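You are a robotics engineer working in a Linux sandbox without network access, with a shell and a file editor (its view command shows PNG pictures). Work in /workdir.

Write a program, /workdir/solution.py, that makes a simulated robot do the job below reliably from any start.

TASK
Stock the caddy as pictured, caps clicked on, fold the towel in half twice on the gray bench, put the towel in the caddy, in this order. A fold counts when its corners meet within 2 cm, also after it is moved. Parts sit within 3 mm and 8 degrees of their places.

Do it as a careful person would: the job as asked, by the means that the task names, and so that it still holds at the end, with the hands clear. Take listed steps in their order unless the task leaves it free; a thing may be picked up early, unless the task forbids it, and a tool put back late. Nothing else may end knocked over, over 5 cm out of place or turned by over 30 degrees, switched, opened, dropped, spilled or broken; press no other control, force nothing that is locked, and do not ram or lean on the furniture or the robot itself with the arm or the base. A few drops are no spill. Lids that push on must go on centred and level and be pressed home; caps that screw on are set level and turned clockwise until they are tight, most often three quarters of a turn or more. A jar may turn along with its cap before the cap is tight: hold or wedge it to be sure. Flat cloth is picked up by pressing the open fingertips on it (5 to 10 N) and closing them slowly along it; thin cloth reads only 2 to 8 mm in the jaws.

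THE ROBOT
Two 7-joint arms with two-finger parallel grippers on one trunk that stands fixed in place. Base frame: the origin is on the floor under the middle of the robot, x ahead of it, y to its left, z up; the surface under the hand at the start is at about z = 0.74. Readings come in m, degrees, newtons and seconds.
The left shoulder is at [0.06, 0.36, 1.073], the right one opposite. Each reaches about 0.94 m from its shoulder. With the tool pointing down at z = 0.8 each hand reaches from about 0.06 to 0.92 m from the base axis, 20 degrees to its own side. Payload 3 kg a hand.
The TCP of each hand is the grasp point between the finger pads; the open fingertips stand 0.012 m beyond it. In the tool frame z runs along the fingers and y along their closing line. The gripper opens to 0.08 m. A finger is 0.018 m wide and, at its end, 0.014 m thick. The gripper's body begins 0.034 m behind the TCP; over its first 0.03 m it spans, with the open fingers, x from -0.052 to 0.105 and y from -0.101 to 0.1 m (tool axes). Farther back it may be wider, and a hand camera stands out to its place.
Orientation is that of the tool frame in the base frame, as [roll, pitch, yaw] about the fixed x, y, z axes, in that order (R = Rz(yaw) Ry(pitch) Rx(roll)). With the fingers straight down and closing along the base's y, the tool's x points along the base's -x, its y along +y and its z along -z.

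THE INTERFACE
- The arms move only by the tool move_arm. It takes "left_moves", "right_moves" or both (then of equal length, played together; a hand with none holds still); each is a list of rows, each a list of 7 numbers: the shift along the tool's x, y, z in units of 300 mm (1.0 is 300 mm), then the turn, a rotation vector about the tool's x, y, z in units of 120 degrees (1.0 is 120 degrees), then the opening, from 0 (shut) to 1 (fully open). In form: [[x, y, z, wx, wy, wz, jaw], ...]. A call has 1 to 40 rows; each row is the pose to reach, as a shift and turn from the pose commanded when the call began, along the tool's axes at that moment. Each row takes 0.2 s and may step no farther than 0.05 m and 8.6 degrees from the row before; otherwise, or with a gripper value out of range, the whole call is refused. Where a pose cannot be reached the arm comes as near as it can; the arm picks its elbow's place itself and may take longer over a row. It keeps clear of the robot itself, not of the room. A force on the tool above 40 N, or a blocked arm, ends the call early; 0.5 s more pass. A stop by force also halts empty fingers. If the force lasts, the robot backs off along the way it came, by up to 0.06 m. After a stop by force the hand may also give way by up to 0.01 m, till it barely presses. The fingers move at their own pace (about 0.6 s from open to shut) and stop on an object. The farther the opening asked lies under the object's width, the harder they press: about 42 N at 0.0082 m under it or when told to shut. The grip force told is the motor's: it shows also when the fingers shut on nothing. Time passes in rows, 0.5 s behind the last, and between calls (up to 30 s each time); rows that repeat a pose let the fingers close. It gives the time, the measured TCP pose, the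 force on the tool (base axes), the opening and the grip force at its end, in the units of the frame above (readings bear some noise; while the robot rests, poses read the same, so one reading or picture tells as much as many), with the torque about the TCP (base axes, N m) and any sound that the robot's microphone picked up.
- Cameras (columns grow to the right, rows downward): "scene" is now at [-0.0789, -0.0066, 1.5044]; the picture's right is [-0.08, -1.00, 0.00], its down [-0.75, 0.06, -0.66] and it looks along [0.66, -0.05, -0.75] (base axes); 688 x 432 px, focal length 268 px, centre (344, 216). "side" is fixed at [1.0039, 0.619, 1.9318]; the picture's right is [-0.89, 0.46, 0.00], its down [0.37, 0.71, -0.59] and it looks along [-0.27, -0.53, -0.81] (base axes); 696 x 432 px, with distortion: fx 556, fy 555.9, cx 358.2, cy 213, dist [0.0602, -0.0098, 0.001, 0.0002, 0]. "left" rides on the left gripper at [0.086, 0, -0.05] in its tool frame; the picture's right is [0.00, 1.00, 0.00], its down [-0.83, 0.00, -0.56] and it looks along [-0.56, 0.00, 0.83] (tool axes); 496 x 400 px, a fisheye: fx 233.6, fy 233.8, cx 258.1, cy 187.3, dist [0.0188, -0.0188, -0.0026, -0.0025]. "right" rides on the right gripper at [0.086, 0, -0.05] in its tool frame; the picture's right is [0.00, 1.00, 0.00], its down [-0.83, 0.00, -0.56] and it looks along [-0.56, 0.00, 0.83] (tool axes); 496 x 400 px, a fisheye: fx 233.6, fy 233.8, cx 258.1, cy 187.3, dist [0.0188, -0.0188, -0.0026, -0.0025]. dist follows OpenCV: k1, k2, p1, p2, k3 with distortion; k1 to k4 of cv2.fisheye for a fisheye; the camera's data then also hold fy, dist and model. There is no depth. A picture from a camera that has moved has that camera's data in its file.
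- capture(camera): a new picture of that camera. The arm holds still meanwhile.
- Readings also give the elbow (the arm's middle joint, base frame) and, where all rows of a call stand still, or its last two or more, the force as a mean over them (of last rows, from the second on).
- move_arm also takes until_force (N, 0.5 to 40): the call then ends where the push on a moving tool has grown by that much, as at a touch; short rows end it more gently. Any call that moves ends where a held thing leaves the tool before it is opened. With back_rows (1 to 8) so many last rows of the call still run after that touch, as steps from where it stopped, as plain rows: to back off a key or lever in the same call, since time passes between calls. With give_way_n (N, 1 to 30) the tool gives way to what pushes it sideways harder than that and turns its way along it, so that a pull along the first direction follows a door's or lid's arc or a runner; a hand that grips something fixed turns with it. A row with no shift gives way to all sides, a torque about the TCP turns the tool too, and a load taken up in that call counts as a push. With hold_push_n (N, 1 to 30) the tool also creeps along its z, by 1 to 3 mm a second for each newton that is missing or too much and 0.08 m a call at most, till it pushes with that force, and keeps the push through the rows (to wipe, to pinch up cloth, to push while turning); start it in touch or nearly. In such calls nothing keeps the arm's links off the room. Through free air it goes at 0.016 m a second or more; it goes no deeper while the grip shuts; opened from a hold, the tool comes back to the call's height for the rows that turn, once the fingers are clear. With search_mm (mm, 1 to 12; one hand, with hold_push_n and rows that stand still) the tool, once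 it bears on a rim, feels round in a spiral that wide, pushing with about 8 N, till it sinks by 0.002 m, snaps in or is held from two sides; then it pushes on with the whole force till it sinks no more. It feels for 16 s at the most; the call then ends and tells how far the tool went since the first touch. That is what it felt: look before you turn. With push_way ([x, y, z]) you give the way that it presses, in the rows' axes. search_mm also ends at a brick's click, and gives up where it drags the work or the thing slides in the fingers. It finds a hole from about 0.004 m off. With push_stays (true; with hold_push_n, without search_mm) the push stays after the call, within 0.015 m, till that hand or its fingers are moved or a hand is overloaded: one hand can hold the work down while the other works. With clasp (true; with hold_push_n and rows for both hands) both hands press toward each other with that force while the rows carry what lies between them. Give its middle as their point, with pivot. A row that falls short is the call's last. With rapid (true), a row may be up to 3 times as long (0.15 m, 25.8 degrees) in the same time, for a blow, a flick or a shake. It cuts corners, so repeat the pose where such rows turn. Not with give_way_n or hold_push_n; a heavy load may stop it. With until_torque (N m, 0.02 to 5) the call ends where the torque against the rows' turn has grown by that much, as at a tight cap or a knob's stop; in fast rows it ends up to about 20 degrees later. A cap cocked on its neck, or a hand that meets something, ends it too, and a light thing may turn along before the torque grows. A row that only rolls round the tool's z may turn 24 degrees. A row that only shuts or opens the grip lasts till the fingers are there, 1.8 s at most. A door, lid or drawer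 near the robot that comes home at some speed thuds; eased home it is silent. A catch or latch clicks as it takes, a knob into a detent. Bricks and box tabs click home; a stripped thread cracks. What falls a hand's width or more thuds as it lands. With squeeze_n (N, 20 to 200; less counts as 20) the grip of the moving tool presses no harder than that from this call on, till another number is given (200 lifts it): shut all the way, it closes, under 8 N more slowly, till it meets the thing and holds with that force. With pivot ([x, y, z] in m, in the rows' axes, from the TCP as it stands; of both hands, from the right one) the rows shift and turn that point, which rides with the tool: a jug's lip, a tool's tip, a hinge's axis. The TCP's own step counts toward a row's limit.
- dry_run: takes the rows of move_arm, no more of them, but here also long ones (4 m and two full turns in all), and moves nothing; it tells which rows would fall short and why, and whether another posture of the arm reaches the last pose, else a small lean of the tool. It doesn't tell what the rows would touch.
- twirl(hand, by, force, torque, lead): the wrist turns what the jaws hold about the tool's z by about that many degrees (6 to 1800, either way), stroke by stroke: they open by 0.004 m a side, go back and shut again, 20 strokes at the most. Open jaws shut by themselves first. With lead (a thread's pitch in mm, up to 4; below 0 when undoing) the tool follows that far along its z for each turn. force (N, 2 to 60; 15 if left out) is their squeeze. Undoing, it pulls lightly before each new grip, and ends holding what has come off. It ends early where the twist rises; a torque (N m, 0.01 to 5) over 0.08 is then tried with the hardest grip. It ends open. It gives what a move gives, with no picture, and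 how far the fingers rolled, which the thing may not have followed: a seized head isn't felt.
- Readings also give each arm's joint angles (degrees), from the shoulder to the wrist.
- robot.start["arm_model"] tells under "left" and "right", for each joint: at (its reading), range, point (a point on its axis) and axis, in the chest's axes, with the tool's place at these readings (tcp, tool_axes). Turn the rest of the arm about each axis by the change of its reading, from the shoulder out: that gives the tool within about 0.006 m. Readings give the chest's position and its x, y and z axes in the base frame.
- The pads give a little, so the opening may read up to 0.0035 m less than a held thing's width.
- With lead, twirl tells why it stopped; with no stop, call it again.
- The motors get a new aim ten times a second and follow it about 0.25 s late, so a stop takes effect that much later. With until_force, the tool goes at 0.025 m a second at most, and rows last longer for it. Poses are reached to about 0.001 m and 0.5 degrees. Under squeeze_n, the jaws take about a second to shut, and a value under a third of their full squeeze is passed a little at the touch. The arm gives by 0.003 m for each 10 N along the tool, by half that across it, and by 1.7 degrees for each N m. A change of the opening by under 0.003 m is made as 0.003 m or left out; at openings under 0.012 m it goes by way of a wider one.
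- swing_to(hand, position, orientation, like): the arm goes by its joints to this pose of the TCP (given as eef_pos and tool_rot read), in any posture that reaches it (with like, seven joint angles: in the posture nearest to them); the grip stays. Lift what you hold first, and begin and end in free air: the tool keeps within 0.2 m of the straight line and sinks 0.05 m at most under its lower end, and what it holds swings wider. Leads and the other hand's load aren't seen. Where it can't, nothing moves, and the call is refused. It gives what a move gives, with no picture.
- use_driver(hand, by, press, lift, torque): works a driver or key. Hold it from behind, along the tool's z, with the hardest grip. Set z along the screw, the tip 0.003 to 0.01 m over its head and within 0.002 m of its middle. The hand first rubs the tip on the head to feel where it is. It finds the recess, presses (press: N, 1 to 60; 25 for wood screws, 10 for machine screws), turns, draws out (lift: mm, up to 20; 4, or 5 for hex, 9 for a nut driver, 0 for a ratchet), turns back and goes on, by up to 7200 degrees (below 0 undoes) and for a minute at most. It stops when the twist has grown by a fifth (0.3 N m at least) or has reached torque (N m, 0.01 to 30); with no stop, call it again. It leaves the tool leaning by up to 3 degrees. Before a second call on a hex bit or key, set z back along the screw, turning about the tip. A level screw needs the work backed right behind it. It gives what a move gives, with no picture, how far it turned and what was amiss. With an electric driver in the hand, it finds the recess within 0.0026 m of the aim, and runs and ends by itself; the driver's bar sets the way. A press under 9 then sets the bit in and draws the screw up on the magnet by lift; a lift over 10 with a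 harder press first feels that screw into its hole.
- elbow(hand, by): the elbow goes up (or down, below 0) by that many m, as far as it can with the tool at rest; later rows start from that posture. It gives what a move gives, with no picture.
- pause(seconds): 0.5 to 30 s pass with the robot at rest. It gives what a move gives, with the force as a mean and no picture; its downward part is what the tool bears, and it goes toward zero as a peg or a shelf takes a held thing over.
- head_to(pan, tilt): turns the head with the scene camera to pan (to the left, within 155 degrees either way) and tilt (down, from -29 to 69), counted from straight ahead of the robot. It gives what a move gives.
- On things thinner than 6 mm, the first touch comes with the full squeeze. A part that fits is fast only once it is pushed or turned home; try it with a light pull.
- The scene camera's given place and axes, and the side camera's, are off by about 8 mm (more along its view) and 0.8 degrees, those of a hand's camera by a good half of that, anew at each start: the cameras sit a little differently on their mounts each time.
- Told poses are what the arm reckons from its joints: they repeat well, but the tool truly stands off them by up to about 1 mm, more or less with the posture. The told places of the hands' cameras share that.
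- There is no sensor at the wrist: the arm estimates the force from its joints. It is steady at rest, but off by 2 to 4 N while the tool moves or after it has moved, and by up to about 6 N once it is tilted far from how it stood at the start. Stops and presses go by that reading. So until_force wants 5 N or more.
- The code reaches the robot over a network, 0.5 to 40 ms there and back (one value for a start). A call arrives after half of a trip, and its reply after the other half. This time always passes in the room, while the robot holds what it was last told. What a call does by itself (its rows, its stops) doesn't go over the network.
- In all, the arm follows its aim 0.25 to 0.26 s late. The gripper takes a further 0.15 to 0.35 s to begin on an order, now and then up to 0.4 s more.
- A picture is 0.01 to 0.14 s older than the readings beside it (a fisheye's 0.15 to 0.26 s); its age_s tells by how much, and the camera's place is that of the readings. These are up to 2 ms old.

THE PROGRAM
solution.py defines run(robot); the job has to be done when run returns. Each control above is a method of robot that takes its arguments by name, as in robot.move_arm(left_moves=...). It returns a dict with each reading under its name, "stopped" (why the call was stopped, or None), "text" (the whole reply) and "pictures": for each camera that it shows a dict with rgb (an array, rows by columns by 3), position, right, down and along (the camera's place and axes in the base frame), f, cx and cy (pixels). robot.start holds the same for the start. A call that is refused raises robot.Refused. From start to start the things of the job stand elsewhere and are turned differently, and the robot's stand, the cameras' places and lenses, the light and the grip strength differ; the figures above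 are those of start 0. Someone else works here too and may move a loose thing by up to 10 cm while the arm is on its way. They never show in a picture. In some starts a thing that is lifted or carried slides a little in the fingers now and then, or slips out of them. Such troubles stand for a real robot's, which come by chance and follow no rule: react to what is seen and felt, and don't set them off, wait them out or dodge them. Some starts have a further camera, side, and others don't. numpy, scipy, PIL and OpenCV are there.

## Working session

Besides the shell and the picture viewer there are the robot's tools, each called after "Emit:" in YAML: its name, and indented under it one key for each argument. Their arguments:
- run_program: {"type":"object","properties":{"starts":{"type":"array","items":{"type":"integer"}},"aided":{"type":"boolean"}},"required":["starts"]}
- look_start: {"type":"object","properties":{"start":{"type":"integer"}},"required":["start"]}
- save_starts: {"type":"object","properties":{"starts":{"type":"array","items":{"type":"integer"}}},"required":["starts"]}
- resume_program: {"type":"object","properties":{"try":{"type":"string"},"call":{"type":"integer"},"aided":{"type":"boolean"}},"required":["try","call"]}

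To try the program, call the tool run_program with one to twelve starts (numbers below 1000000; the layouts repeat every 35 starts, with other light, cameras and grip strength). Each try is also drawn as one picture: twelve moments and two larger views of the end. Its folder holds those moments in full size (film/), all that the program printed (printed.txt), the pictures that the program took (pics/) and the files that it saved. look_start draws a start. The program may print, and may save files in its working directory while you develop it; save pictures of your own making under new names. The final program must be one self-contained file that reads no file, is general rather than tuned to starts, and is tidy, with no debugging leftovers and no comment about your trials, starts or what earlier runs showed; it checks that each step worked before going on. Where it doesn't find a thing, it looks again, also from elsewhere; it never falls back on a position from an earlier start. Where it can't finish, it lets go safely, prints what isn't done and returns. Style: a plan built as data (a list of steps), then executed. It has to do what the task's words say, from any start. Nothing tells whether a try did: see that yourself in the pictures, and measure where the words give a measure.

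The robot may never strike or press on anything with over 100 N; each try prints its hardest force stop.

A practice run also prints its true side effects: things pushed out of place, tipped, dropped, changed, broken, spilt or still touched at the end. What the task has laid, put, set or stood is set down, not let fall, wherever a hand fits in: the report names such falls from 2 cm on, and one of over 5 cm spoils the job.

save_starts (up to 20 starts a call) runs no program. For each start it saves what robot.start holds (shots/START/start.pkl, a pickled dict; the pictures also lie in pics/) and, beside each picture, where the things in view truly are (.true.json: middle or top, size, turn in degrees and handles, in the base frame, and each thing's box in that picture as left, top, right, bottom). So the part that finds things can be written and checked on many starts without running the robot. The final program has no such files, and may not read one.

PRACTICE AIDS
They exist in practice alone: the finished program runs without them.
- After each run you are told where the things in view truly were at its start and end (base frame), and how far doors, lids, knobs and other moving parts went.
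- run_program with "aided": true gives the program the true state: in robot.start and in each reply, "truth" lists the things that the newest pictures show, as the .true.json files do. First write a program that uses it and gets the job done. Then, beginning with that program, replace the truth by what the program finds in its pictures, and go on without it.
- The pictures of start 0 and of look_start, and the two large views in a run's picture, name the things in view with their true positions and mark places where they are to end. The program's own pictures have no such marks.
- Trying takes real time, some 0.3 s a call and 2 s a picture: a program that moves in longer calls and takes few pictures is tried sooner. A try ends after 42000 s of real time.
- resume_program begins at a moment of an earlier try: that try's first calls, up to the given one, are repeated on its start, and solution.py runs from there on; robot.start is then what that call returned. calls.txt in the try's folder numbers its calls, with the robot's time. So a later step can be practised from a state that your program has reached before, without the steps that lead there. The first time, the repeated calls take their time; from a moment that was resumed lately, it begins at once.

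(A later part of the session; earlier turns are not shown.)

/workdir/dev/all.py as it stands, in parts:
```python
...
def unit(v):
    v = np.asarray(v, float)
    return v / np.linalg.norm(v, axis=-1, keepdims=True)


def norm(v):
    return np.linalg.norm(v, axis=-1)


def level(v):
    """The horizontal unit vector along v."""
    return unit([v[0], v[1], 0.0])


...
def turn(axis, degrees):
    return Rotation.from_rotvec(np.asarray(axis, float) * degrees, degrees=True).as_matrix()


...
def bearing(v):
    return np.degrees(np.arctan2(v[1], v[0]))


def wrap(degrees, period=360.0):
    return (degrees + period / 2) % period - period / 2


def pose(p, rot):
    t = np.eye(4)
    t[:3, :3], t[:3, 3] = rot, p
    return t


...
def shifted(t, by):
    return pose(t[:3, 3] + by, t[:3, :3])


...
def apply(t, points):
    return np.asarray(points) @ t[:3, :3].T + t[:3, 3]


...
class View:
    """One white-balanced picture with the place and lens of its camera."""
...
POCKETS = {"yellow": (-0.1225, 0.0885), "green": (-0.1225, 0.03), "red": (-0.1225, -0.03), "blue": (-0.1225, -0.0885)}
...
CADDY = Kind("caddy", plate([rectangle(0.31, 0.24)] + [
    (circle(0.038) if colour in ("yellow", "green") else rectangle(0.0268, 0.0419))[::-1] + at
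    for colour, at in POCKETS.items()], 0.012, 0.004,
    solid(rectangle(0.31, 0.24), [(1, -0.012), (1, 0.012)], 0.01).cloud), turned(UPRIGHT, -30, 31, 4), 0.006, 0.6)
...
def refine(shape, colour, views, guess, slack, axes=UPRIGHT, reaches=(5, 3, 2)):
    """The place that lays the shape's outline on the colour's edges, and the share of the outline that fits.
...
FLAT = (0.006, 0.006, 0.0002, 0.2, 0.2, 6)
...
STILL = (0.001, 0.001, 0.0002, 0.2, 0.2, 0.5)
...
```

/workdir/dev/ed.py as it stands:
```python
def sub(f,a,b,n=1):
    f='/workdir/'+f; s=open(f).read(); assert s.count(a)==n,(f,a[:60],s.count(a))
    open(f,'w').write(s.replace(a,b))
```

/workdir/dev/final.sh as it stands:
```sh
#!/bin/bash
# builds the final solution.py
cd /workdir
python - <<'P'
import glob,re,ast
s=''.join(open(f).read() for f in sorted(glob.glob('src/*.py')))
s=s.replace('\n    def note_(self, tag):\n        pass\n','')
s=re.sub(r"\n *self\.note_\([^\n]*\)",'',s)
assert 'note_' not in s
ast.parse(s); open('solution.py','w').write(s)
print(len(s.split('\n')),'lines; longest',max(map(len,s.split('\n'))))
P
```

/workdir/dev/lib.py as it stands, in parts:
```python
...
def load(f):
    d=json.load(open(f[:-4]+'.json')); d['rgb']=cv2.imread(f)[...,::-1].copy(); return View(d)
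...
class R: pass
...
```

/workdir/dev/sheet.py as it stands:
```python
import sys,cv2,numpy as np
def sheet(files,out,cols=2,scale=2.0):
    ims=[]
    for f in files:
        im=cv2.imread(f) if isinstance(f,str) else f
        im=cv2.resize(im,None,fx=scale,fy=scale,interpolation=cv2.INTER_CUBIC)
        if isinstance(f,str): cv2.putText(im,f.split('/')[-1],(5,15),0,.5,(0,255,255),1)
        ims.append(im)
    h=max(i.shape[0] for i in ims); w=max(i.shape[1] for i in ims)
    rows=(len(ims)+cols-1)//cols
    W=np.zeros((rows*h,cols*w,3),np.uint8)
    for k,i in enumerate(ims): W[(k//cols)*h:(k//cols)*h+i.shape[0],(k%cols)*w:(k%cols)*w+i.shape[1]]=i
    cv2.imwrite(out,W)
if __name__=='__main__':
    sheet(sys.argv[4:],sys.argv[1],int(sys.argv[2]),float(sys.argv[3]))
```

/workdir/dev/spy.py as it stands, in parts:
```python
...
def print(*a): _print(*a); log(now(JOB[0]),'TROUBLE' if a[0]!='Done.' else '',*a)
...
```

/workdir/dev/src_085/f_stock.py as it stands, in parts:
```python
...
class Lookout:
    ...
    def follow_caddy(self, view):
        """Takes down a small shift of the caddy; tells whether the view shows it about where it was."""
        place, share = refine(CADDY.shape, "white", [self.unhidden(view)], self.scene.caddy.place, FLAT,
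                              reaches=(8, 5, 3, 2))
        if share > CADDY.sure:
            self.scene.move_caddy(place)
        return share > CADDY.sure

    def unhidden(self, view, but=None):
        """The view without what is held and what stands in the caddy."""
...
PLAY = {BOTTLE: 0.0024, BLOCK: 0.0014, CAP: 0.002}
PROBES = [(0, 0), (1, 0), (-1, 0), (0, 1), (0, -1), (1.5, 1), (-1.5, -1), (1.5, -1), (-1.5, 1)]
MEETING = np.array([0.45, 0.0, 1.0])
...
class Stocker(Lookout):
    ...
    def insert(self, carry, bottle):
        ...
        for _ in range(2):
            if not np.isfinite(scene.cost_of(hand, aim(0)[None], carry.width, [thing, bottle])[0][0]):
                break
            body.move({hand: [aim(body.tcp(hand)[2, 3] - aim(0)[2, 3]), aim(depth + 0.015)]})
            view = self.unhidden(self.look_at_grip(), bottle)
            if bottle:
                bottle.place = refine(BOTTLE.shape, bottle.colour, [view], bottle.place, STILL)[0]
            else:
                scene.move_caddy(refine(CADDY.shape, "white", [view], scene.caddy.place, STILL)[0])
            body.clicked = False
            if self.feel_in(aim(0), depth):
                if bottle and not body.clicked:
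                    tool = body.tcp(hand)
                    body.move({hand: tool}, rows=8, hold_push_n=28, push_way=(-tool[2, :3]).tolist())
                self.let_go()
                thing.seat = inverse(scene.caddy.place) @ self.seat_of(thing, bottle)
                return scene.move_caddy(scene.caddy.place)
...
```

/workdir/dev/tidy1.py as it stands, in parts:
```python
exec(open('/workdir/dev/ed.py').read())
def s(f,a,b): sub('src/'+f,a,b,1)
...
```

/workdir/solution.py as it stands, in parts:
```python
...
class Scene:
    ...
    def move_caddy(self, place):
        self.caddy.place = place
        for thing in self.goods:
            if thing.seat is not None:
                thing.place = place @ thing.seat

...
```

```bash
cd /workdir && cat > dev/t_caddy.py <<'P'
exec(open('/workdir/dev/lib.py').read())
C=pickle.load(open('/workdir/dev/caddy.pkl','rb'))
def view(c):
    v=View.__new__(View); v.__dict__.update(c['v']); v.rgb=v.rgb.astype(np.float32)/255; return v
old=CADDY.shape
outer=(abs(old.middles[:,0])>.1549)|(abs(old.middles[:,1])>.1199)
sil=copy.deepcopy(old); sil.second=np.where(outer[:,None],unit(old.outward),old.second)
def both():
    s=copy.deepcopy(sil); o=outer
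    s.middles=np.vstack([s.middles,s.middles[o]-.024*Z]); s.pieces=np.vstack([s.pieces,s.pieces[o]]); s.first=np.vstack([s.first,-s.first[o]]); s.second=np.vstack([s.second,s.second[o]]); s.outward=np.vstack([s.outward,s.outward[o]]); s.creases=np.zeros(len(s.middles),bool); return s
SH={'old':old,'sil':sil,'foot':both()}
rng=np.random.default_rng(0); R={k:[] for k in SH}
for c in C:
    v=view(c); T=pose(np.array(c['t']['centre'])+(0,0,.001),turn(Z,c['t']['yaw']+90)); 
    g=shifted(T,np.r_[rng.normal(0,.001,2),0])
    for k,s in SH.items():
        P,q=refine(s,'white',[v],g,c['slack'],**c['k'])
        e=[(apply(P,(*POCKETS[col],.012))-apply(T,(*POCKETS[col],.012)))[:2]*1000 for col in('yellow','blue','red')]
        R[k].append((*np.ravel(e),q))
grp=np.array([c['who']+'/'+c['up'] for c in C])
for g in sorted(set(grp)):
    for k in SH:
        A=np.array(R[k])[grp==g]; m=abs(A[:,:6]).max(1)
        print(g,k,len(A),'mean',A[:,4:6].mean(0).round(2),'sd',A[:,4:6].std(0).round(2),'p50 %.1f p90 %.1f max %.1f'%(np.median(m),np.percentile(m,90),m.max()),'q min %.2f p10 %.2f'%(A[:,6].min(),np.percentile(A[:,6],10)))
for i,c in enumerate(C):
    ms=[abs(np.array(R[k][i][:6])).max() for k in SH]
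    if max(ms)>2.6: print(c['run'],c['no'],grp[i],np.round(ms,1),[round(R[k][i][6],2) for k in SH])
P
python dev/t_caddy.py
```

```text
follow_caddy/check_seat old 99 mean [-0.09 -0.19] sd [0.63 0.88] p50 0.9 p90 1.5 max 2.2 q min 0.58 p10 0.78
follow_caddy/check_seat sil 99 mean [-0.16 -0.05] sd [0.69 0.8 ] p50 0.8 p90 1.5 max 3.0 q min 0.43 p10 0.71
follow_caddy/check_seat foot 99 mean [0.43 0.47] sd [1.64 6.23] p50 4.5 p90 10.2 max 11.6 q min 0.34 p10 0.65
follow_caddy/insert old 133 mean [-0.25 -0.21] sd [0.59 0.59] p50 0.7 p90 1.4 max 1.8 q min 0.62 p10 0.84
follow_caddy/insert sil 133 mean [-0.35 -0.1 ] sd [0.6  0.61] p50 0.8 p90 1.4 max 1.9 q min 0.62 p10 0.77
follow_caddy/insert foot 133 mean [1.26 0.48] sd [2.66 2.66] p50 1.5 p90 7.4 max 8.4 q min 0.34 p10 0.56
insert/<lambda> old 90 mean [-0.05 -0.05] sd [0.62 0.59] p50 0.8 p90 1.2 max 1.8 q min 0.62 p10 0.69
insert/<lambda> sil 90 mean [-0.14  0.15] sd [0.67 0.69] p50 0.9 p90 1.5 max 2.0 q min 0.51 p10 0.69
insert/<lambda> foot 90 mean [0.07 0.07] sd [0.93 0.71] p50 0.9 p90 1.8 max 3.8 q min 0.43 p10 0.60
076/1173 139 follow_caddy/check_seat [0.8 0.7 9. ] [np.float64(0.97), np.float64(0.96), np.float64(0.78)]
076/1173 227 follow_caddy/insert [0.5 0.5 6.6] [np.float64(0.93), np.float64(0.94), np.float64(0.74)]
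076/1173 369 follow_caddy/insert [0.3 0.2 6. ] [np.float64(0.93), np.float64(0.9), np.float64(0.72)]
076/1173 419 follow_caddy/insert [0.9 0.5 6.1] [np.float64(0.96), np.float64(0.94), np.float64(0.84)]
076/1173 429 follow_caddy/check_seat [1.4 1.3 9.4] [np.float64(0.97), np.float64(0.94), np.float64(0.83)]
076/1177 60 follow_caddy/check_seat [1.3 1.5 8.9] [np.float64(0.87), np.float64(0.81), np.float64(0.66)]
076/1177 106 follow_caddy/insert [0.8 0.9 4.6] [np.float64(0.87), np.float64(0.76), np.float64(0.7)]
076/1177 177 follow_caddy/insert [0.4 0.5 8.4] [np.float64(0.91), np.float64(0.91), np.float64(0.66)]
076/1177 205 follow_caddy/check_seat [0.6 0.7 3.4] [np.float64(0.88), np.float64(0.84), np.float64(0.77)]
076/1177 215 follow_caddy/insert [0.1 0.8 7.7] [np.float64(0.87), np.float64(0.82), np.float64(0.75)]
076/1177 225 follow_caddy/check_seat [ 0.5  0.5 10.6] [np.float64(0.85), np.float64(0.76), np.float64(0.72)]
076/1179 74 follow_caddy/check_seat [1.6 1.3 8.3] [np.float64(0.8), np.float64(0.76), np.float64(0.67)]
076/1179 103 follow_caddy/check_seat [1.2 1.3 4.8] [np.float64(0.9), np.float64(0.87), np.float64(0.7)]
076/1179 195 follow_caddy/insert [1.1 1.3 5.9] [np.float64(0.91), np.float64(0.9), np.float64(0.67)]
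076/1179 219 follow_caddy/insert [1.4 1.8 7. ] [np.float64(0.94), np.float64(0.95), np.float64(0.71)]
076/1179 255 follow_caddy/check_seat [0.8 0.7 2.6] [np.float64(0.87), np.float64(0.84), np.float64(0.78)]
076/1179 265 follow_caddy/insert [0.8 0.9 3.6] [np.float64(0.83), np.float64(0.74), np.float64(0.56)]
076/1179 279 follow_caddy/check_seat [1.2 0.3 9.5] [np.float64(0.85), np.float64(0.77), np.float64(0.73)]
076/1186 56 insert/<lambda> [0.9 0.7 3.8] [np.float64(0.76), np.float64(0.75), np.float64(0.6)]
076/1186 63 follow_caddy/check_seat [1.1 1.1 8.8] [np.float64(0.78), np.float64(0.76), np.float64(0.65)]
076/1186 141 follow_caddy/check_seat [1.5 1.4 4.9] [np.float64(0.61), np.float64(0.46), np.float64(0.34)]
076/1186 157 follow_caddy/insert [0.5 0.6 4.3] [np.float64(0.85), np.float64(0.82), np.float64(0.63)]
076/1186 198 follow_caddy/insert [0.9 0.9 5.5] [np.float64(0.87), np.float64(0.84), np.float64(0.36)]
076/1186 226 follow_caddy/check_seat [0.6 0.7 3.2] [np.float64(0.91), np.float64(0.88), np.float64(0.79)]
076/1186 236 follow_caddy/insert [0.8 0.9 7.4] [np.float64(0.79), np.float64(0.66), np.float64(0.66)]
076/1186 246 follow_caddy/check_seat [ 0.9  1.  10.1] [np.float64(0.78), np.float64(0.64), np.float64(0.66)]
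076/1190 95 follow_caddy/check_seat [ 0.3  1.  10.2] [np.float64(0.83), np.float64(0.79), np.float64(0.7)]
076/1190 147 follow_caddy/insert [1.5 1.4 3.4] [np.float64(0.89), np.float64(0.87), np.float64(0.71)]
076/1190 205 follow_caddy/insert [1.4 1.3 3.2] [np.float64(0.9), np.float64(0.87), np.float64(0.48)]
076/1190 255 follow_caddy/insert [1.1 0.7 6.2] [np.float64(0.84), np.float64(0.76), np.float64(0.7)]
076/1190 269 follow_caddy/check_seat [2.  1.4 9. ] [np.float64(0.87), np.float64(0.79), np.float64(0.73)]
076/1192 53 follow_caddy/insert [0.5 0.6 3.5] [np.float64(0.78), np.float64(0.81), np.float64(0.56)]
076/1192 56 insert/<lambda> [0.8 0.9 2.8] [np.float64(0.63), np.float64(0.52), np.float64(0.43)]
076/1192 63 follow_caddy/check_seat [1.1 0.7 8.9] [np.float64(0.73), np.float64(0.67), np.float64(0.61)]
076/1192 111 follow_caddy/insert [0.8 0.6 5.1] [np.float64(0.84), np.float64(0.79), np.float64(0.63)]
076/1192 135 follow_caddy/insert [0.7 0.7 4.4] [np.float64(0.79), np.float64(0.72), np.float64(0.39)]
076/1192 171 follow_caddy/check_seat [1.1 1.  2.9] [np.float64(0.77), np.float64(0.7), np.float64(0.69)]
076/1192 207 follow_caddy/insert [1.  1.  7.1] [np.float64(0.77), np.float64(0.64), np.float64(0.65)]
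076/1192 217 follow_caddy/check_seat [ 1.4  1.1 10.3] [np.float64(0.66), np.float64(0.43), np.float64(0.62)]
076/1194 60 follow_caddy/check_seat [0.6 0.3 9.1] [np.float64(0.84), np.float64(0.81), np.float64(0.7)]
076/1194 106 follow_caddy/insert [0.6 0.6 5.8] [np.float64(0.86), np.float64(0.84), np.float64(0.66)]
076/1194 134 follow_caddy/insert [0.5 0.5 6.5] [np.float64(0.9), np.float64(0.87), np.float64(0.4)]
076/1194 190 follow_caddy/check_seat [1.1 0.7 9.4] [np.float64(0.86), np.float64(0.77), np.float64(0.73)]
076/1197 77 follow_caddy/check_seat [1.1 1.  8. ] [np.float64(0.91), np.float64(0.89), np.float64(0.76)]
076/1197 127 follow_caddy/check_seat [0.7 0.7 6.3] [np.float64(0.9), np.float64(0.86), np.float64(0.7)]
076/1197 147 follow_caddy/insert [0.8 0.8 3.5] [np.float64(0.92), np.float64(0.9), np.float64(0.74)]
076/1197 246 follow_caddy/insert [1.2 1.  4. ] [np.float64(0.92), np.float64(0.87), np.float64(0.52)]
076/1197 263 follow_caddy/check_seat [0.9 1.8 5.7] [np.float64(0.83), np.float64(0.75), np.float64(0.83)]
077/1196 63 follow_caddy/check_seat [1.4 2.1 8.9] [np.float64(0.59), np.float64(0.49), np.float64(0.48)]
077/1196 130 follow_caddy/check_seat [1.4 1.7 4.8] [np.float64(0.81), np.float64(0.75), np.float64(0.6)]
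077/1196 166 follow_caddy/insert [0.9 1.1 6.7] [np.float64(0.8), np.float64(0.73), np.float64(0.62)]
077/1196 266 follow_caddy/insert [1.5 1.7 5.1] [np.float64(0.82), np.float64(0.75), np.float64(0.34)]
077/1196 298 follow_caddy/check_seat [1.2 1.2 3.1] [np.float64(0.78), np.float64(0.7), np.float64(0.67)]
077/1196 308 follow_caddy/insert [1.2 1.3 7.1] [np.float64(0.82), np.float64(0.71), np.float64(0.68)]
077/1196 318 follow_caddy/check_seat [0.9 0.7 9.9] [np.float64(0.75), np.float64(0.58), np.float64(0.64)]
077/1199 74 follow_caddy/check_seat [1.7 1.8 8.6] [np.float64(0.92), np.float64(0.89), np.float64(0.74)]
077/1199 180 follow_caddy/insert [0.7 0.7 4.1] [np.float64(0.88), np.float64(0.85), np.float64(0.64)]
077/1199 240 follow_caddy/insert [0.9 1.  3. ] [np.float64(0.9), np.float64(0.87), np.float64(0.43)]
077/1199 272 follow_caddy/check_seat [0.7 0.9 4.5] [np.float64(0.93), np.float64(0.91), np.float64(0.82)]
077/1199 282 follow_caddy/insert [1.  1.2 8.4] [np.float64(0.94), np.float64(0.91), np.float64(0.81)]
077/1199 296 follow_caddy/check_seat [ 0.3  0.7 11.6] [np.float64(0.92), np.float64(0.87), np.float64(0.78)]
085/1196 63 follow_caddy/check_seat [1.8 1.9 8.8] [np.float64(0.58), np.float64(0.48), np.float64(0.48)]
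085/1196 130 follow_caddy/check_seat [1.5 1.7 4.8] [np.float64(0.82), np.float64(0.75), np.float64(0.6)]
085/1196 166 follow_caddy/insert [1.3 1.5 7.2] [np.float64(0.76), np.float64(0.67), np.float64(0.59)]
085/1196 220 follow_caddy/insert [1.4 1.6 5.7] [np.float64(0.87), np.float64(0.83), np.float64(0.58)]
085/1196 252 follow_caddy/check_seat [1.1 1.2 3.3] [np.float64(0.86), np.float64(0.8), np.float64(0.74)]
085/1196 262 follow_caddy/insert [1.1 1.1 7. ] [np.float64(0.84), np.float64(0.75), np.float64(0.7)]
085/1196 272 follow_caddy/check_seat [1.2 0.8 9.6] [np.float64(0.74), np.float64(0.57), np.float64(0.64)]
085/1202 84 follow_caddy/insert [0.7 0.5 3.3] [np.float64(0.88), np.float64(0.85), np.float64(0.51)]
085/1202 94 follow_caddy/check_seat [1.1 1.  8.5] [np.float64(0.9), np.float64(0.87), np.float64(0.74)]
085/1202 136 follow_caddy/insert [0.7 0.5 7.7] [np.float64(0.9), np.float64(0.9), np.float64(0.66)]
085/1202 160 follow_caddy/insert [0.3 0.4 7.9] [np.float64(0.94), np.float64(0.91), np.float64(0.69)]
085/1202 214 follow_caddy/check_seat [0.5 0.7 3.5] [np.float64(0.93), np.float64(0.9), np.float64(0.82)]
085/1202 244 follow_caddy/insert [0.6 0.8 7.3] [np.float64(0.91), np.float64(0.86), np.float64(0.74)]
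085/1202 254 follow_caddy/check_seat [ 0.6  0.6 11.1] [np.float64(0.92), np.float64(0.87), np.float64(0.79)]
085/1203 63 follow_caddy/check_seat [ 0.6  0.9 10.4] [np.float64(0.87), np.float64(0.83), np.float64(0.7)]
085/1203 85 insert/<lambda> [0.8 0.8 3.5] [np.float64(0.91), np.float64(0.87), np.float64(0.82)]
085/1203 134 follow_caddy/insert [1.8 1.9 5.9] [np.float64(0.94), np.float64(0.93), np.float64(0.76)]
085/1203 231 follow_caddy/check_seat [1.2 1.2 4.3] [np.float64(0.9), np.float64(0.87), np.float64(0.79)]
085/1208 97 follow_caddy/check_seat [0.8 1.1 9.8] [np.float64(0.94), np.float64(0.94), np.float64(0.76)]
085/1208 257 follow_caddy/insert [0.4 0.5 6.4] [np.float64(0.93), np.float64(0.94), np.float64(0.73)]
085/1208 318 follow_caddy/insert [0.5 0.6 6. ] [np.float64(0.92), np.float64(0.9), np.float64(0.72)]
085/1208 350 follow_caddy/check_seat [0.8 0.8 2.9] [np.float64(0.95), np.float64(0.95), np.float64(0.86)]
085/1208 360 follow_caddy/insert [0.7 0.8 7.1] [np.float64(0.94), np.float64(0.91), np.float64(0.81)]
085/1208 370 follow_caddy/check_seat [1.3 0.4 9.8] [np.float64(0.93), np.float64(0.89), np.float64(0.79)]
085/1211 54 follow_caddy/insert [0.7 0.9 6.6] [np.float64(0.9), np.float64(0.87), np.float64(0.62)]
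085/1211 64 follow_caddy/check_seat [0.8 0.6 9.5] [np.float64(0.92), np.float64(0.91), np.float64(0.76)]
085/1211 99 follow_caddy/check_seat [0.8 1.3 5.8] [np.float64(0.82), np.float64(0.77), np.float64(0.61)]
085/1211 141 follow_caddy/insert [0.6 0.9 7.4] [np.float64(0.91), np.float64(0.92), np.float64(0.71)]
085/1211 237 follow_caddy/insert [0.3 0.5 2.9] [np.float64(0.91), np.float64(0.88), np.float64(0.49)]
085/1211 334 follow_caddy/check_seat [0.1 0.3 3.9] [np.float64(0.91), np.float64(0.88), np.float64(0.8)]
085/1211 344 follow_caddy/insert [0.6 0.7 7.7] [np.float64(0.89), np.float64(0.84), np.float64(0.75)]
085/1211 358 follow_caddy/check_seat [ 0.8  0.4 10.8] [np.float64(0.89), np.float64(0.82), np.float64(0.78)]
085/1214 74 follow_caddy/check_seat [1.3 1.1 8.9] [np.float64(0.94), np.float64(0.92), np.float64(0.75)]
085/1214 168 follow_caddy/insert [0.3 0.4 8. ] [np.float64(0.89), np.float64(0.9), np.float64(0.66)]
085/1214 192 follow_caddy/insert [0.7 1.1 5.3] [np.float64(0.9), np.float64(0.92), np.float64(0.74)]
085/1214 213 insert/<lambda> [0.6 1.2 3. ] [np.float64(0.77), np.float64(0.88), np.float64(0.72)]
085/1214 220 follow_caddy/check_seat [0.5 0.8 4.2] [np.float64(0.95), np.float64(0.92), np.float64(0.82)]
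085/1214 230 follow_caddy/insert [1.  1.2 8.3] [np.float64(0.97), np.float64(0.95), np.float64(0.84)]
085/1214 244 follow_caddy/check_seat [ 0.5  0.5 11.6] [np.float64(0.95), np.float64(0.92), np.float64(0.82)]
085/1215 61 follow_caddy/check_seat [0.9 0.5 9.1] [np.float64(0.88), np.float64(0.86), np.float64(0.73)]
085/1215 140 follow_caddy/insert [0.6 0.6 4.2] [np.float64(0.88), np.float64(0.88), np.float64(0.72)]
085/1215 184 follow_caddy/insert [0.5 0.5 6.7] [np.float64(0.93), np.float64(0.91), np.float64(0.59)]
085/1216 59 follow_caddy/check_seat [0.8 0.1 9.5] [np.float64(0.86), np.float64(0.83), np.float64(0.69)]
085/1216 104 follow_caddy/insert [0.7 0.6 4.1] [np.float64(0.86), np.float64(0.85), np.float64(0.59)]
085/1216 148 follow_caddy/insert [0.4 0.6 2.9] [np.float64(0.92), np.float64(0.89), np.float64(0.46)]
085/1216 176 follow_caddy/check_seat [0.5 0.5 3.7] [np.float64(0.94), np.float64(0.91), np.float64(0.8)]
085/1216 245 follow_caddy/insert [0.1 0.6 7.5] [np.float64(0.94), np.float64(0.91), np.float64(0.81)]
085/1216 255 follow_caddy/check_seat [ 0.7  0.7 10.8] [np.float64(0.92), np.float64(0.88), np.float64(0.8)]
085/1217 127 follow_caddy/check_seat [0.8 0.7 8.8] [np.float64(0.86), np.float64(0.82), np.float64(0.71)]
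085/1217 198 follow_caddy/insert [0.3 0.5 5.7] [np.float64(0.85), np.float64(0.83), np.float64(0.62)]
085/1218 63 follow_caddy/check_seat [1.  0.7 3.5] [np.float64(0.93), np.float64(0.91), np.float64(0.81)]
085/1218 100 insert/<lambda> [1.  0.9 3.4] [np.float64(0.91), np.float64(0.89), np.float64(0.78)]
085/1218 110 follow_caddy/check_seat [0.8 0.7 6. ] [np.float64(0.88), np.float64(0.85), np.float64(0.68)]
085/1218 126 follow_caddy/insert [0.4 0.7 6.2] [np.float64(0.9), np.float64(0.87), np.float64(0.77)]
085/1218 174 follow_caddy/insert [0.8 1.  4.8] [np.float64(0.91), np.float64(0.88), np.float64(0.74)]
085/1218 202 follow_caddy/check_seat [0.7 0.9 4.5] [np.float64(0.91), np.float64(0.87), np.float64(0.79)]
085/1218 212 follow_caddy/insert [0.6 1.3 8.1] [np.float64(0.9), np.float64(0.86), np.float64(0.79)]
085/1218 226 follow_caddy/check_seat [ 0.8  1.5 11.2] [np.float64(0.89), np.float64(0.82), np.float64(0.76)]
085/1219 83 follow_caddy/check_seat [1.6 0.6 8.7] [np.float64(0.92), np.float64(0.94), np.float64(0.77)]
085/1219 135 follow_caddy/check_seat [0.4 0.3 7.1] [np.float64(0.95), np.float64(0.94), np.float64(0.73)]
085/1219 177 follow_caddy/insert [0.9 0.7 3.9] [np.float64(0.92), np.float64(0.91), np.float64(0.58)]
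085/1219 225 follow_caddy/insert [0.8 0.6 3.7] [np.float64(0.95), np.float64(0.94), np.float64(0.54)]
085/1219 281 follow_caddy/check_seat [1.1 1.3 3.6] [np.float64(0.97), np.float64(0.96), np.float64(0.83)]
085/1219 291 follow_caddy/insert [1.  1.1 7.8] [np.float64(0.98), np.float64(0.97), np.float64(0.84)]
085/1219 301 follow_caddy/check_seat [ 1.6  1.9 10.2] [np.float64(0.97), np.float64(0.95), np.float64(0.85)]
085/1220 56 follow_caddy/insert [0.7 1.1 4.3] [np.float64(0.97), np.float64(0.97), np.float64(0.83)]
085/1220 69 follow_caddy/check_seat [ 0.6  0.6 10. ] [np.float64(0.9), np.float64(0.87), np.float64(0.73)]
085/1220 164 follow_caddy/insert [0.9 1.  8. ] [np.float64(0.94), np.float64(0.92), np.float64(0.72)]
085/1220 193 follow_caddy/insert [0.2 0.3 7.2] [np.float64(0.95), np.float64(0.93), np.float64(0.37)]
085/1220 224 follow_caddy/check_seat [1.2 1.  3. ] [np.float64(0.9), np.float64(0.86), np.float64(0.77)]
085/1220 245 follow_caddy/check_seat [2.2 3.  9.5] [np.float64(0.91), np.float64(0.85), np.float64(0.78)]
```

```bash
cd /workdir && cat > dev/t_caddy.py <<'P'
exec(open('/workdir/dev/lib.py').read())
C=pickle.load(open('/workdir/dev/caddy.pkl','rb'))
def view(c):
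    v=View.__new__(View); v.__dict__.update(c['v']); v.rgb=v.rgb.astype(np.float32)/255; return v
old=CADDY.shape
outer=(abs(old.middles[:,0])>.1549)|(abs(old.middles[:,1])>.1199)
sil=copy.deepcopy(old); sil.second=np.where(outer[:,None],unit(old.outward),old.second)
def best(fits): return max(fits,key=lambda f:f[1])
F={'old':lambda v,g,c:refine(old,'white',[v],g,c['slack'],**c['k']),
   'sil':lambda v,g,c:refine(sil,'white',[v],g,c['slack'],**c['k']),
   'two':lambda v,g,c:best([refine(old,'white',[v],g,c['slack'],reaches=r) for r in((8,5,3,2),(3,2,2))]),
   's+o':lambda v,g,c:refine(old,'white',[v],refine(sil,'white',[v],g,c['slack'],**c['k'])[0],c['slack'],reaches=(2,2)),
   'five':lambda v,g,c:best([refine(old,'white',[v],shifted(g,d),c['slack'],reaches=(5,3,2)) for d in (0*X,.005*X,-.005*X,.005*Y,-.005*Y)])}
rng=np.random.default_rng(0)
for mode in('real',.001,.0025):
  R={k:[] for k in F}
  for c in C:
    v=view(c); T=pose(np.array(c['t']['centre'])+(0,0,.0013),turn(Z,c['t']['yaw']+90)); 
    g=c['guess'] if mode=='real' else shifted(T,np.r_[rng.normal(0,mode,2),0])
    for k,f in F.items():
        P,q=f(v,g,c)
        e=[(apply(P,(*POCKETS[col],.012))-apply(T,(*POCKETS[col],.012)))[:2]*1000 for col in('yellow','blue','red')]
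        R[k].append((*np.ravel(e),q))
  for k in F:
    A=np.array(R[k]); m=abs(A[:,:6]).max(1)
    print(mode,k,'p50 %.2f p90 %.2f max %.1f n>2.5: %d'%(np.median(m),np.percentile(m,90),m.max(),(m>2.5).sum()),'q min %.2f n<.6 %d'%(A[:,6].min(),(A[:,6]<.6).sum()),[(C[i]['run'][4:],C[i]['no'],float(round(m[i],1))) for i in np.flatnonzero(m>2.5)[:5]])
P
python dev/t_caddy.py
```

```text
real old p50 0.81 p90 1.40 max 10.4 n>2.5: 4 q min 0.59 n<.6 2 [('1203', 212, 2.5), ('1215', 226, 6.2), ('1215', 229, 9.8), ('1215', 251, 10.4)]
real sil p50 0.83 p90 1.54 max 7.9 n>2.5: 3 q min 0.43 n<.6 14 [('1190', 269, 2.6), ('1215', 229, 5.2), ('1215', 251, 7.9)]
real two p50 0.81 p90 1.39 max 10.3 n>2.5: 2 q min 0.59 n<.6 2 [('1215', 229, 9.9), ('1215', 251, 10.3)]
real s+o p50 0.82 p90 1.38 max 9.8 n>2.5: 2 q min 0.33 n<.6 3 [('1215', 229, 3.8), ('1215', 251, 9.8)]
real five p50 0.82 p90 1.39 max 10.3 n>2.5: 2 q min 0.59 n<.6 2 [('1215', 229, 9.8), ('1215', 251, 10.3)]
0.001 old p50 0.82 p90 1.46 max 2.5 n>2.5: 0 q min 0.58 n<.6 2 []
0.001 sil p50 0.82 p90 1.47 max 3.6 n>2.5: 1 q min 0.43 n<.6 12 [('1220', 245, 3.6)]
0.001 two p50 0.82 p90 1.46 max 2.5 n>2.5: 0 q min 0.58 n<.6 2 []
0.001 s+o p50 0.82 p90 1.40 max 2.4 n>2.5: 0 q min 0.58 n<.6 2 []
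0.001 five p50 0.82 p90 1.46 max 2.4 n>2.5: 0 q min 0.58 n<.6 2 []
0.0025 old p50 0.82 p90 1.46 max 7.3 n>2.5: 3 q min 0.35 n<.6 4 [('1190', 226, 6.3), ('1202', 207, 7.3), ('1203', 212, 3.1)]
0.0025 sil p50 0.84 p90 1.56 max 6.3 n>2.5: 5 q min 0.35 n<.6 14 [('1186', 239, 6.1), ('1196', 311, 3.4), ('1202', 207, 6.3), ('1211', 347, 2.5), ('1220', 245, 3.6)]
0.0025 two p50 0.81 p90 1.46 max 6.4 n>2.5: 1 q min 0.47 n<.6 3 [('1190', 226, 6.4)]
0.0025 s+o p50 0.83 p90 1.44 max 6.9 n>2.5: 3 q min 0.19 n<.6 6 [('1186', 239, 6.1), ('1196', 311, 4.0), ('1202', 207, 6.9)]
0.0025 five p50 0.82 p90 1.44 max 2.4 n>2.5: 0 q min 0.58 n<.6 2 []
```

```bash
cd /workdir && cat > /tmp/t.py <<'P'
exec(open('/workdir/dev/t_caddy.py').read().split("F={")[0])
W=(0*X,X,-X,Y,-Y)
F={'still':lambda v,g:refine(old,'white',[v],g,STILL),
   'still2':lambda v,g:best([refine(old,'white',[v],g,STILL,reaches=r) for r in((5,3,2),(3,2,2))]),
   'five still':lambda v,g:best([refine(old,'white',[v],shifted(g,.005*d),STILL) for d in W]),
   'five flat':lambda v,g:best([refine(old,'white',[v],shifted(g,.005*d),FLAT) for d in W])}
R={k:[] for k in F}; rng=np.random.default_rng(1)
for c in C:
    if c['who']!='insert': continue
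    v=view(c); T=pose(np.array(c['t']['centre'])+(0,0,.0013),turn(Z,c['t']['yaw']+90)); g=c['guess']
    if c['run']=='085/1215' and c['no'] in(229,251): g=shifted(T,(0,-.0015,0))
    col=min(POCKETS,key=lambda k:norm((apply(T,(*POCKETS[k],0))-v.tool[:3,3])[:2]))
    for k,f in F.items():
        P,q=f(v,g); e=(apply(P,(*POCKETS[col],.012))-apply(T,(*POCKETS[col],.012)))*1000
        R[k].append((e@level(v.tool[:3,0]),e@level(v.tool[:3,1]),wrap(bearing(P[:3,0])-bearing(T[:3,0])),q,col in('red','blue')))
for k in F:
    A=np.array(R[k])
    for b in(0,1):
        B=A[A[:,4]==b]; print(k,'block' if b else 'bottle','mean',B[:,:3].mean(0).round(2),'sd',B[:,:3].std(0).round(2),'max',abs(B[:,:3]).max(0).round(1),'qmin %.2f'%B[:,3].min())
P
python /tmp/t.py
```

```text
still bottle mean [ 0.11 -0.19 -0.01] sd [0.6  0.51 0.11] max [1.3 1.5 0.4] qmin 0.63
still block mean [ 0.05  0.   -0.13] sd [0.8  0.63 0.16] max [2.5 1.3 0.6] qmin 0.62
still2 bottle mean [ 0.11 -0.19 -0.01] sd [0.6  0.51 0.11] max [1.3 1.5 0.4] qmin 0.63
still2 block mean [ 0.    0.   -0.13] sd [0.71 0.63 0.16] max [1.4 1.2 0.6] qmin 0.62
five still bottle mean [ 0.1  -0.19 -0.01] sd [0.61 0.51 0.13] max [1.3 1.5 0.4] qmin 0.63
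five still block mean [ 0.43  0.01 -0.12] sd [2.28 0.61 0.17] max [10.8  1.3  0.6] qmin 0.62
five flat bottle mean [ 0.1  -0.19 -0.01] sd [0.61 0.51 0.13] max [1.3 1.5 0.4] qmin 0.63
five flat block mean [ 0.47 -0.   -0.13] sd [2.33 0.62 0.19] max [11.   1.2  0.7] qmin 0.62
```

```bash
cd /workdir && sed -i "s/'five flat':.*/'narrow':lambda v,g:refine(old,'white',[v],g,STILL,reaches=(3,2,2))}/" /tmp/t.py && python /tmp/t.py | tail -2 && python - <<'P'
exec(open('dev/ed.py').read())
f='src/f_stock.py'
sub(f,'''        place, share = refine(CADDY.shape, "white", [self.unhidden(view)], self.scene.caddy.place, FLAT,
                              reaches=(8, 5, 3, 2))
''','''        views = [self.unhidden(view)]
        place, share = max((refine(CADDY.shape, "white", views, self.scene.caddy.place, FLAT, reaches=reaches)
                            for reaches in ((3, 2, 2), (8, 5, 3, 2))), key=lambda fit: fit[1])
''')
sub(f,'''scene.move_caddy(refine(CADDY.shape, "white", [view], scene.caddy.place, STILL)[0])''','''scene.move_caddy(refine(CADDY.shape, "white", [view], scene.caddy.place, STILL, reaches=(3, 2, 2))[0])''')
sub(f,'PROBES = [(0, 0), (1, 0), (-1, 0),','PROBES = [(0, 0), (-1, 0), (1, 0),')
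P
dev/final.sh && cp solution.py dev/final_086.py && rm -rf dev/src_086 && cp -r src dev/src_086 && rm dev/caddy.pkl && diff dev/final_075.py solution.py
```

```text
narrow bottle mean [ 0.11 -0.19 -0.01] sd [0.6  0.51 0.11] max [1.3 1.5 0.4] qmin 0.63
narrow block mean [ 0.    0.   -0.13] sd [0.71 0.63 0.15] max [1.4 1.2 0.6] qmin 0.62
2079 lines; longest 120
719a720,724
>     def forecast(self, paths):
>         """What the robot says of the paths, without moving."""
>         moves = {hand + "_moves": self.rows(hand, path, [0.06] * len(path)) for hand, path in paths.items()}
>         return self.robot.dry_run(**moves)["text"]
> 
723,724c728
<         moves = {hand + "_moves": self.rows(hand, path, [0.06] * len(path)) for hand, path in paths.items()}
<         return "fall short" not in self.robot.dry_run(**moves)["text"]
---
>         return "fall short" not in self.forecast(paths)
848a853,854
>     if len(tools) > 20:
>         return np.concatenate([gap_to(parts, tools[i:i + 20], points) for i in range(0, len(tools), 20)])
1149,1150c1155,1156
<     def park(self, hand):
<         """Takes the empty hand aside, and its arm into a plain posture."""
---
>     def park(self, hand, twist=15):
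>         """Takes the empty hand aside, and its arm to within so many degrees of a plain posture."""
1153c1159
<         if self.body.twist(hand) > 15:
---
>         if self.body.twist(hand) > twist:
1254,1255c1260,1262
<         place, share = refine(CADDY.shape, "white", [self.unhidden(view)], self.scene.caddy.place, FLAT,
<                               reaches=(8, 5, 3, 2))
---
>         views = [self.unhidden(view)]
>         place, share = max((refine(CADDY.shape, "white", views, self.scene.caddy.place, FLAT, reaches=reaches)
>                             for reaches in ((3, 2, 2), (8, 5, 3, 2))), key=lambda fit: fit[1])
1320c1327
< PROBES = [(0, 0), (1, 0), (-1, 0), (0, 1), (0, -1), (1.5, 1), (-1.5, -1), (1.5, -1), (-1.5, 1)]
---
> PROBES = [(0, 0), (-1, 0), (1, 0), (0, 1), (0, -1), (1.5, 1), (-1.5, -1), (1.5, -1), (-1.5, 1)]
1546c1553
<                 scene.move_caddy(refine(CADDY.shape, "white", [view], scene.caddy.place, STILL)[0])
---
>                 scene.move_caddy(refine(CADDY.shape, "white", [view], scene.caddy.place, STILL, reaches=(3, 2, 2))[0])
1879c1886
<             self.park(hand)
---
>             self.park(hand, twist=5)
1905a1913,1921
>     def part_arms(self, pairs, along):
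>         """Lowers the right elbow, which takes it outward, while the poses would leave little room between the arms."""
>         paths = by_hand(pairs)
>         trials = [{**paths, "left": [shifted(tool, closer * right_of(along)) for tool in paths["left"]]}
>                   for closer in (0, 0.006, 0.012)]
>         for _ in range(2):
>             if any("other arm" in self.body.forecast(trial) for trial in trials):
>                 self.body.reply = self.body.robot.elbow(hand="right", by=-0.03)
> 
1916c1932
<             self.park(hand)
---
>             self.park(hand, twist=5)
1917a1934
>         self.part_arms(stages["descend"] + stages["carry"] + stages["sweep"][-1:], along)
```

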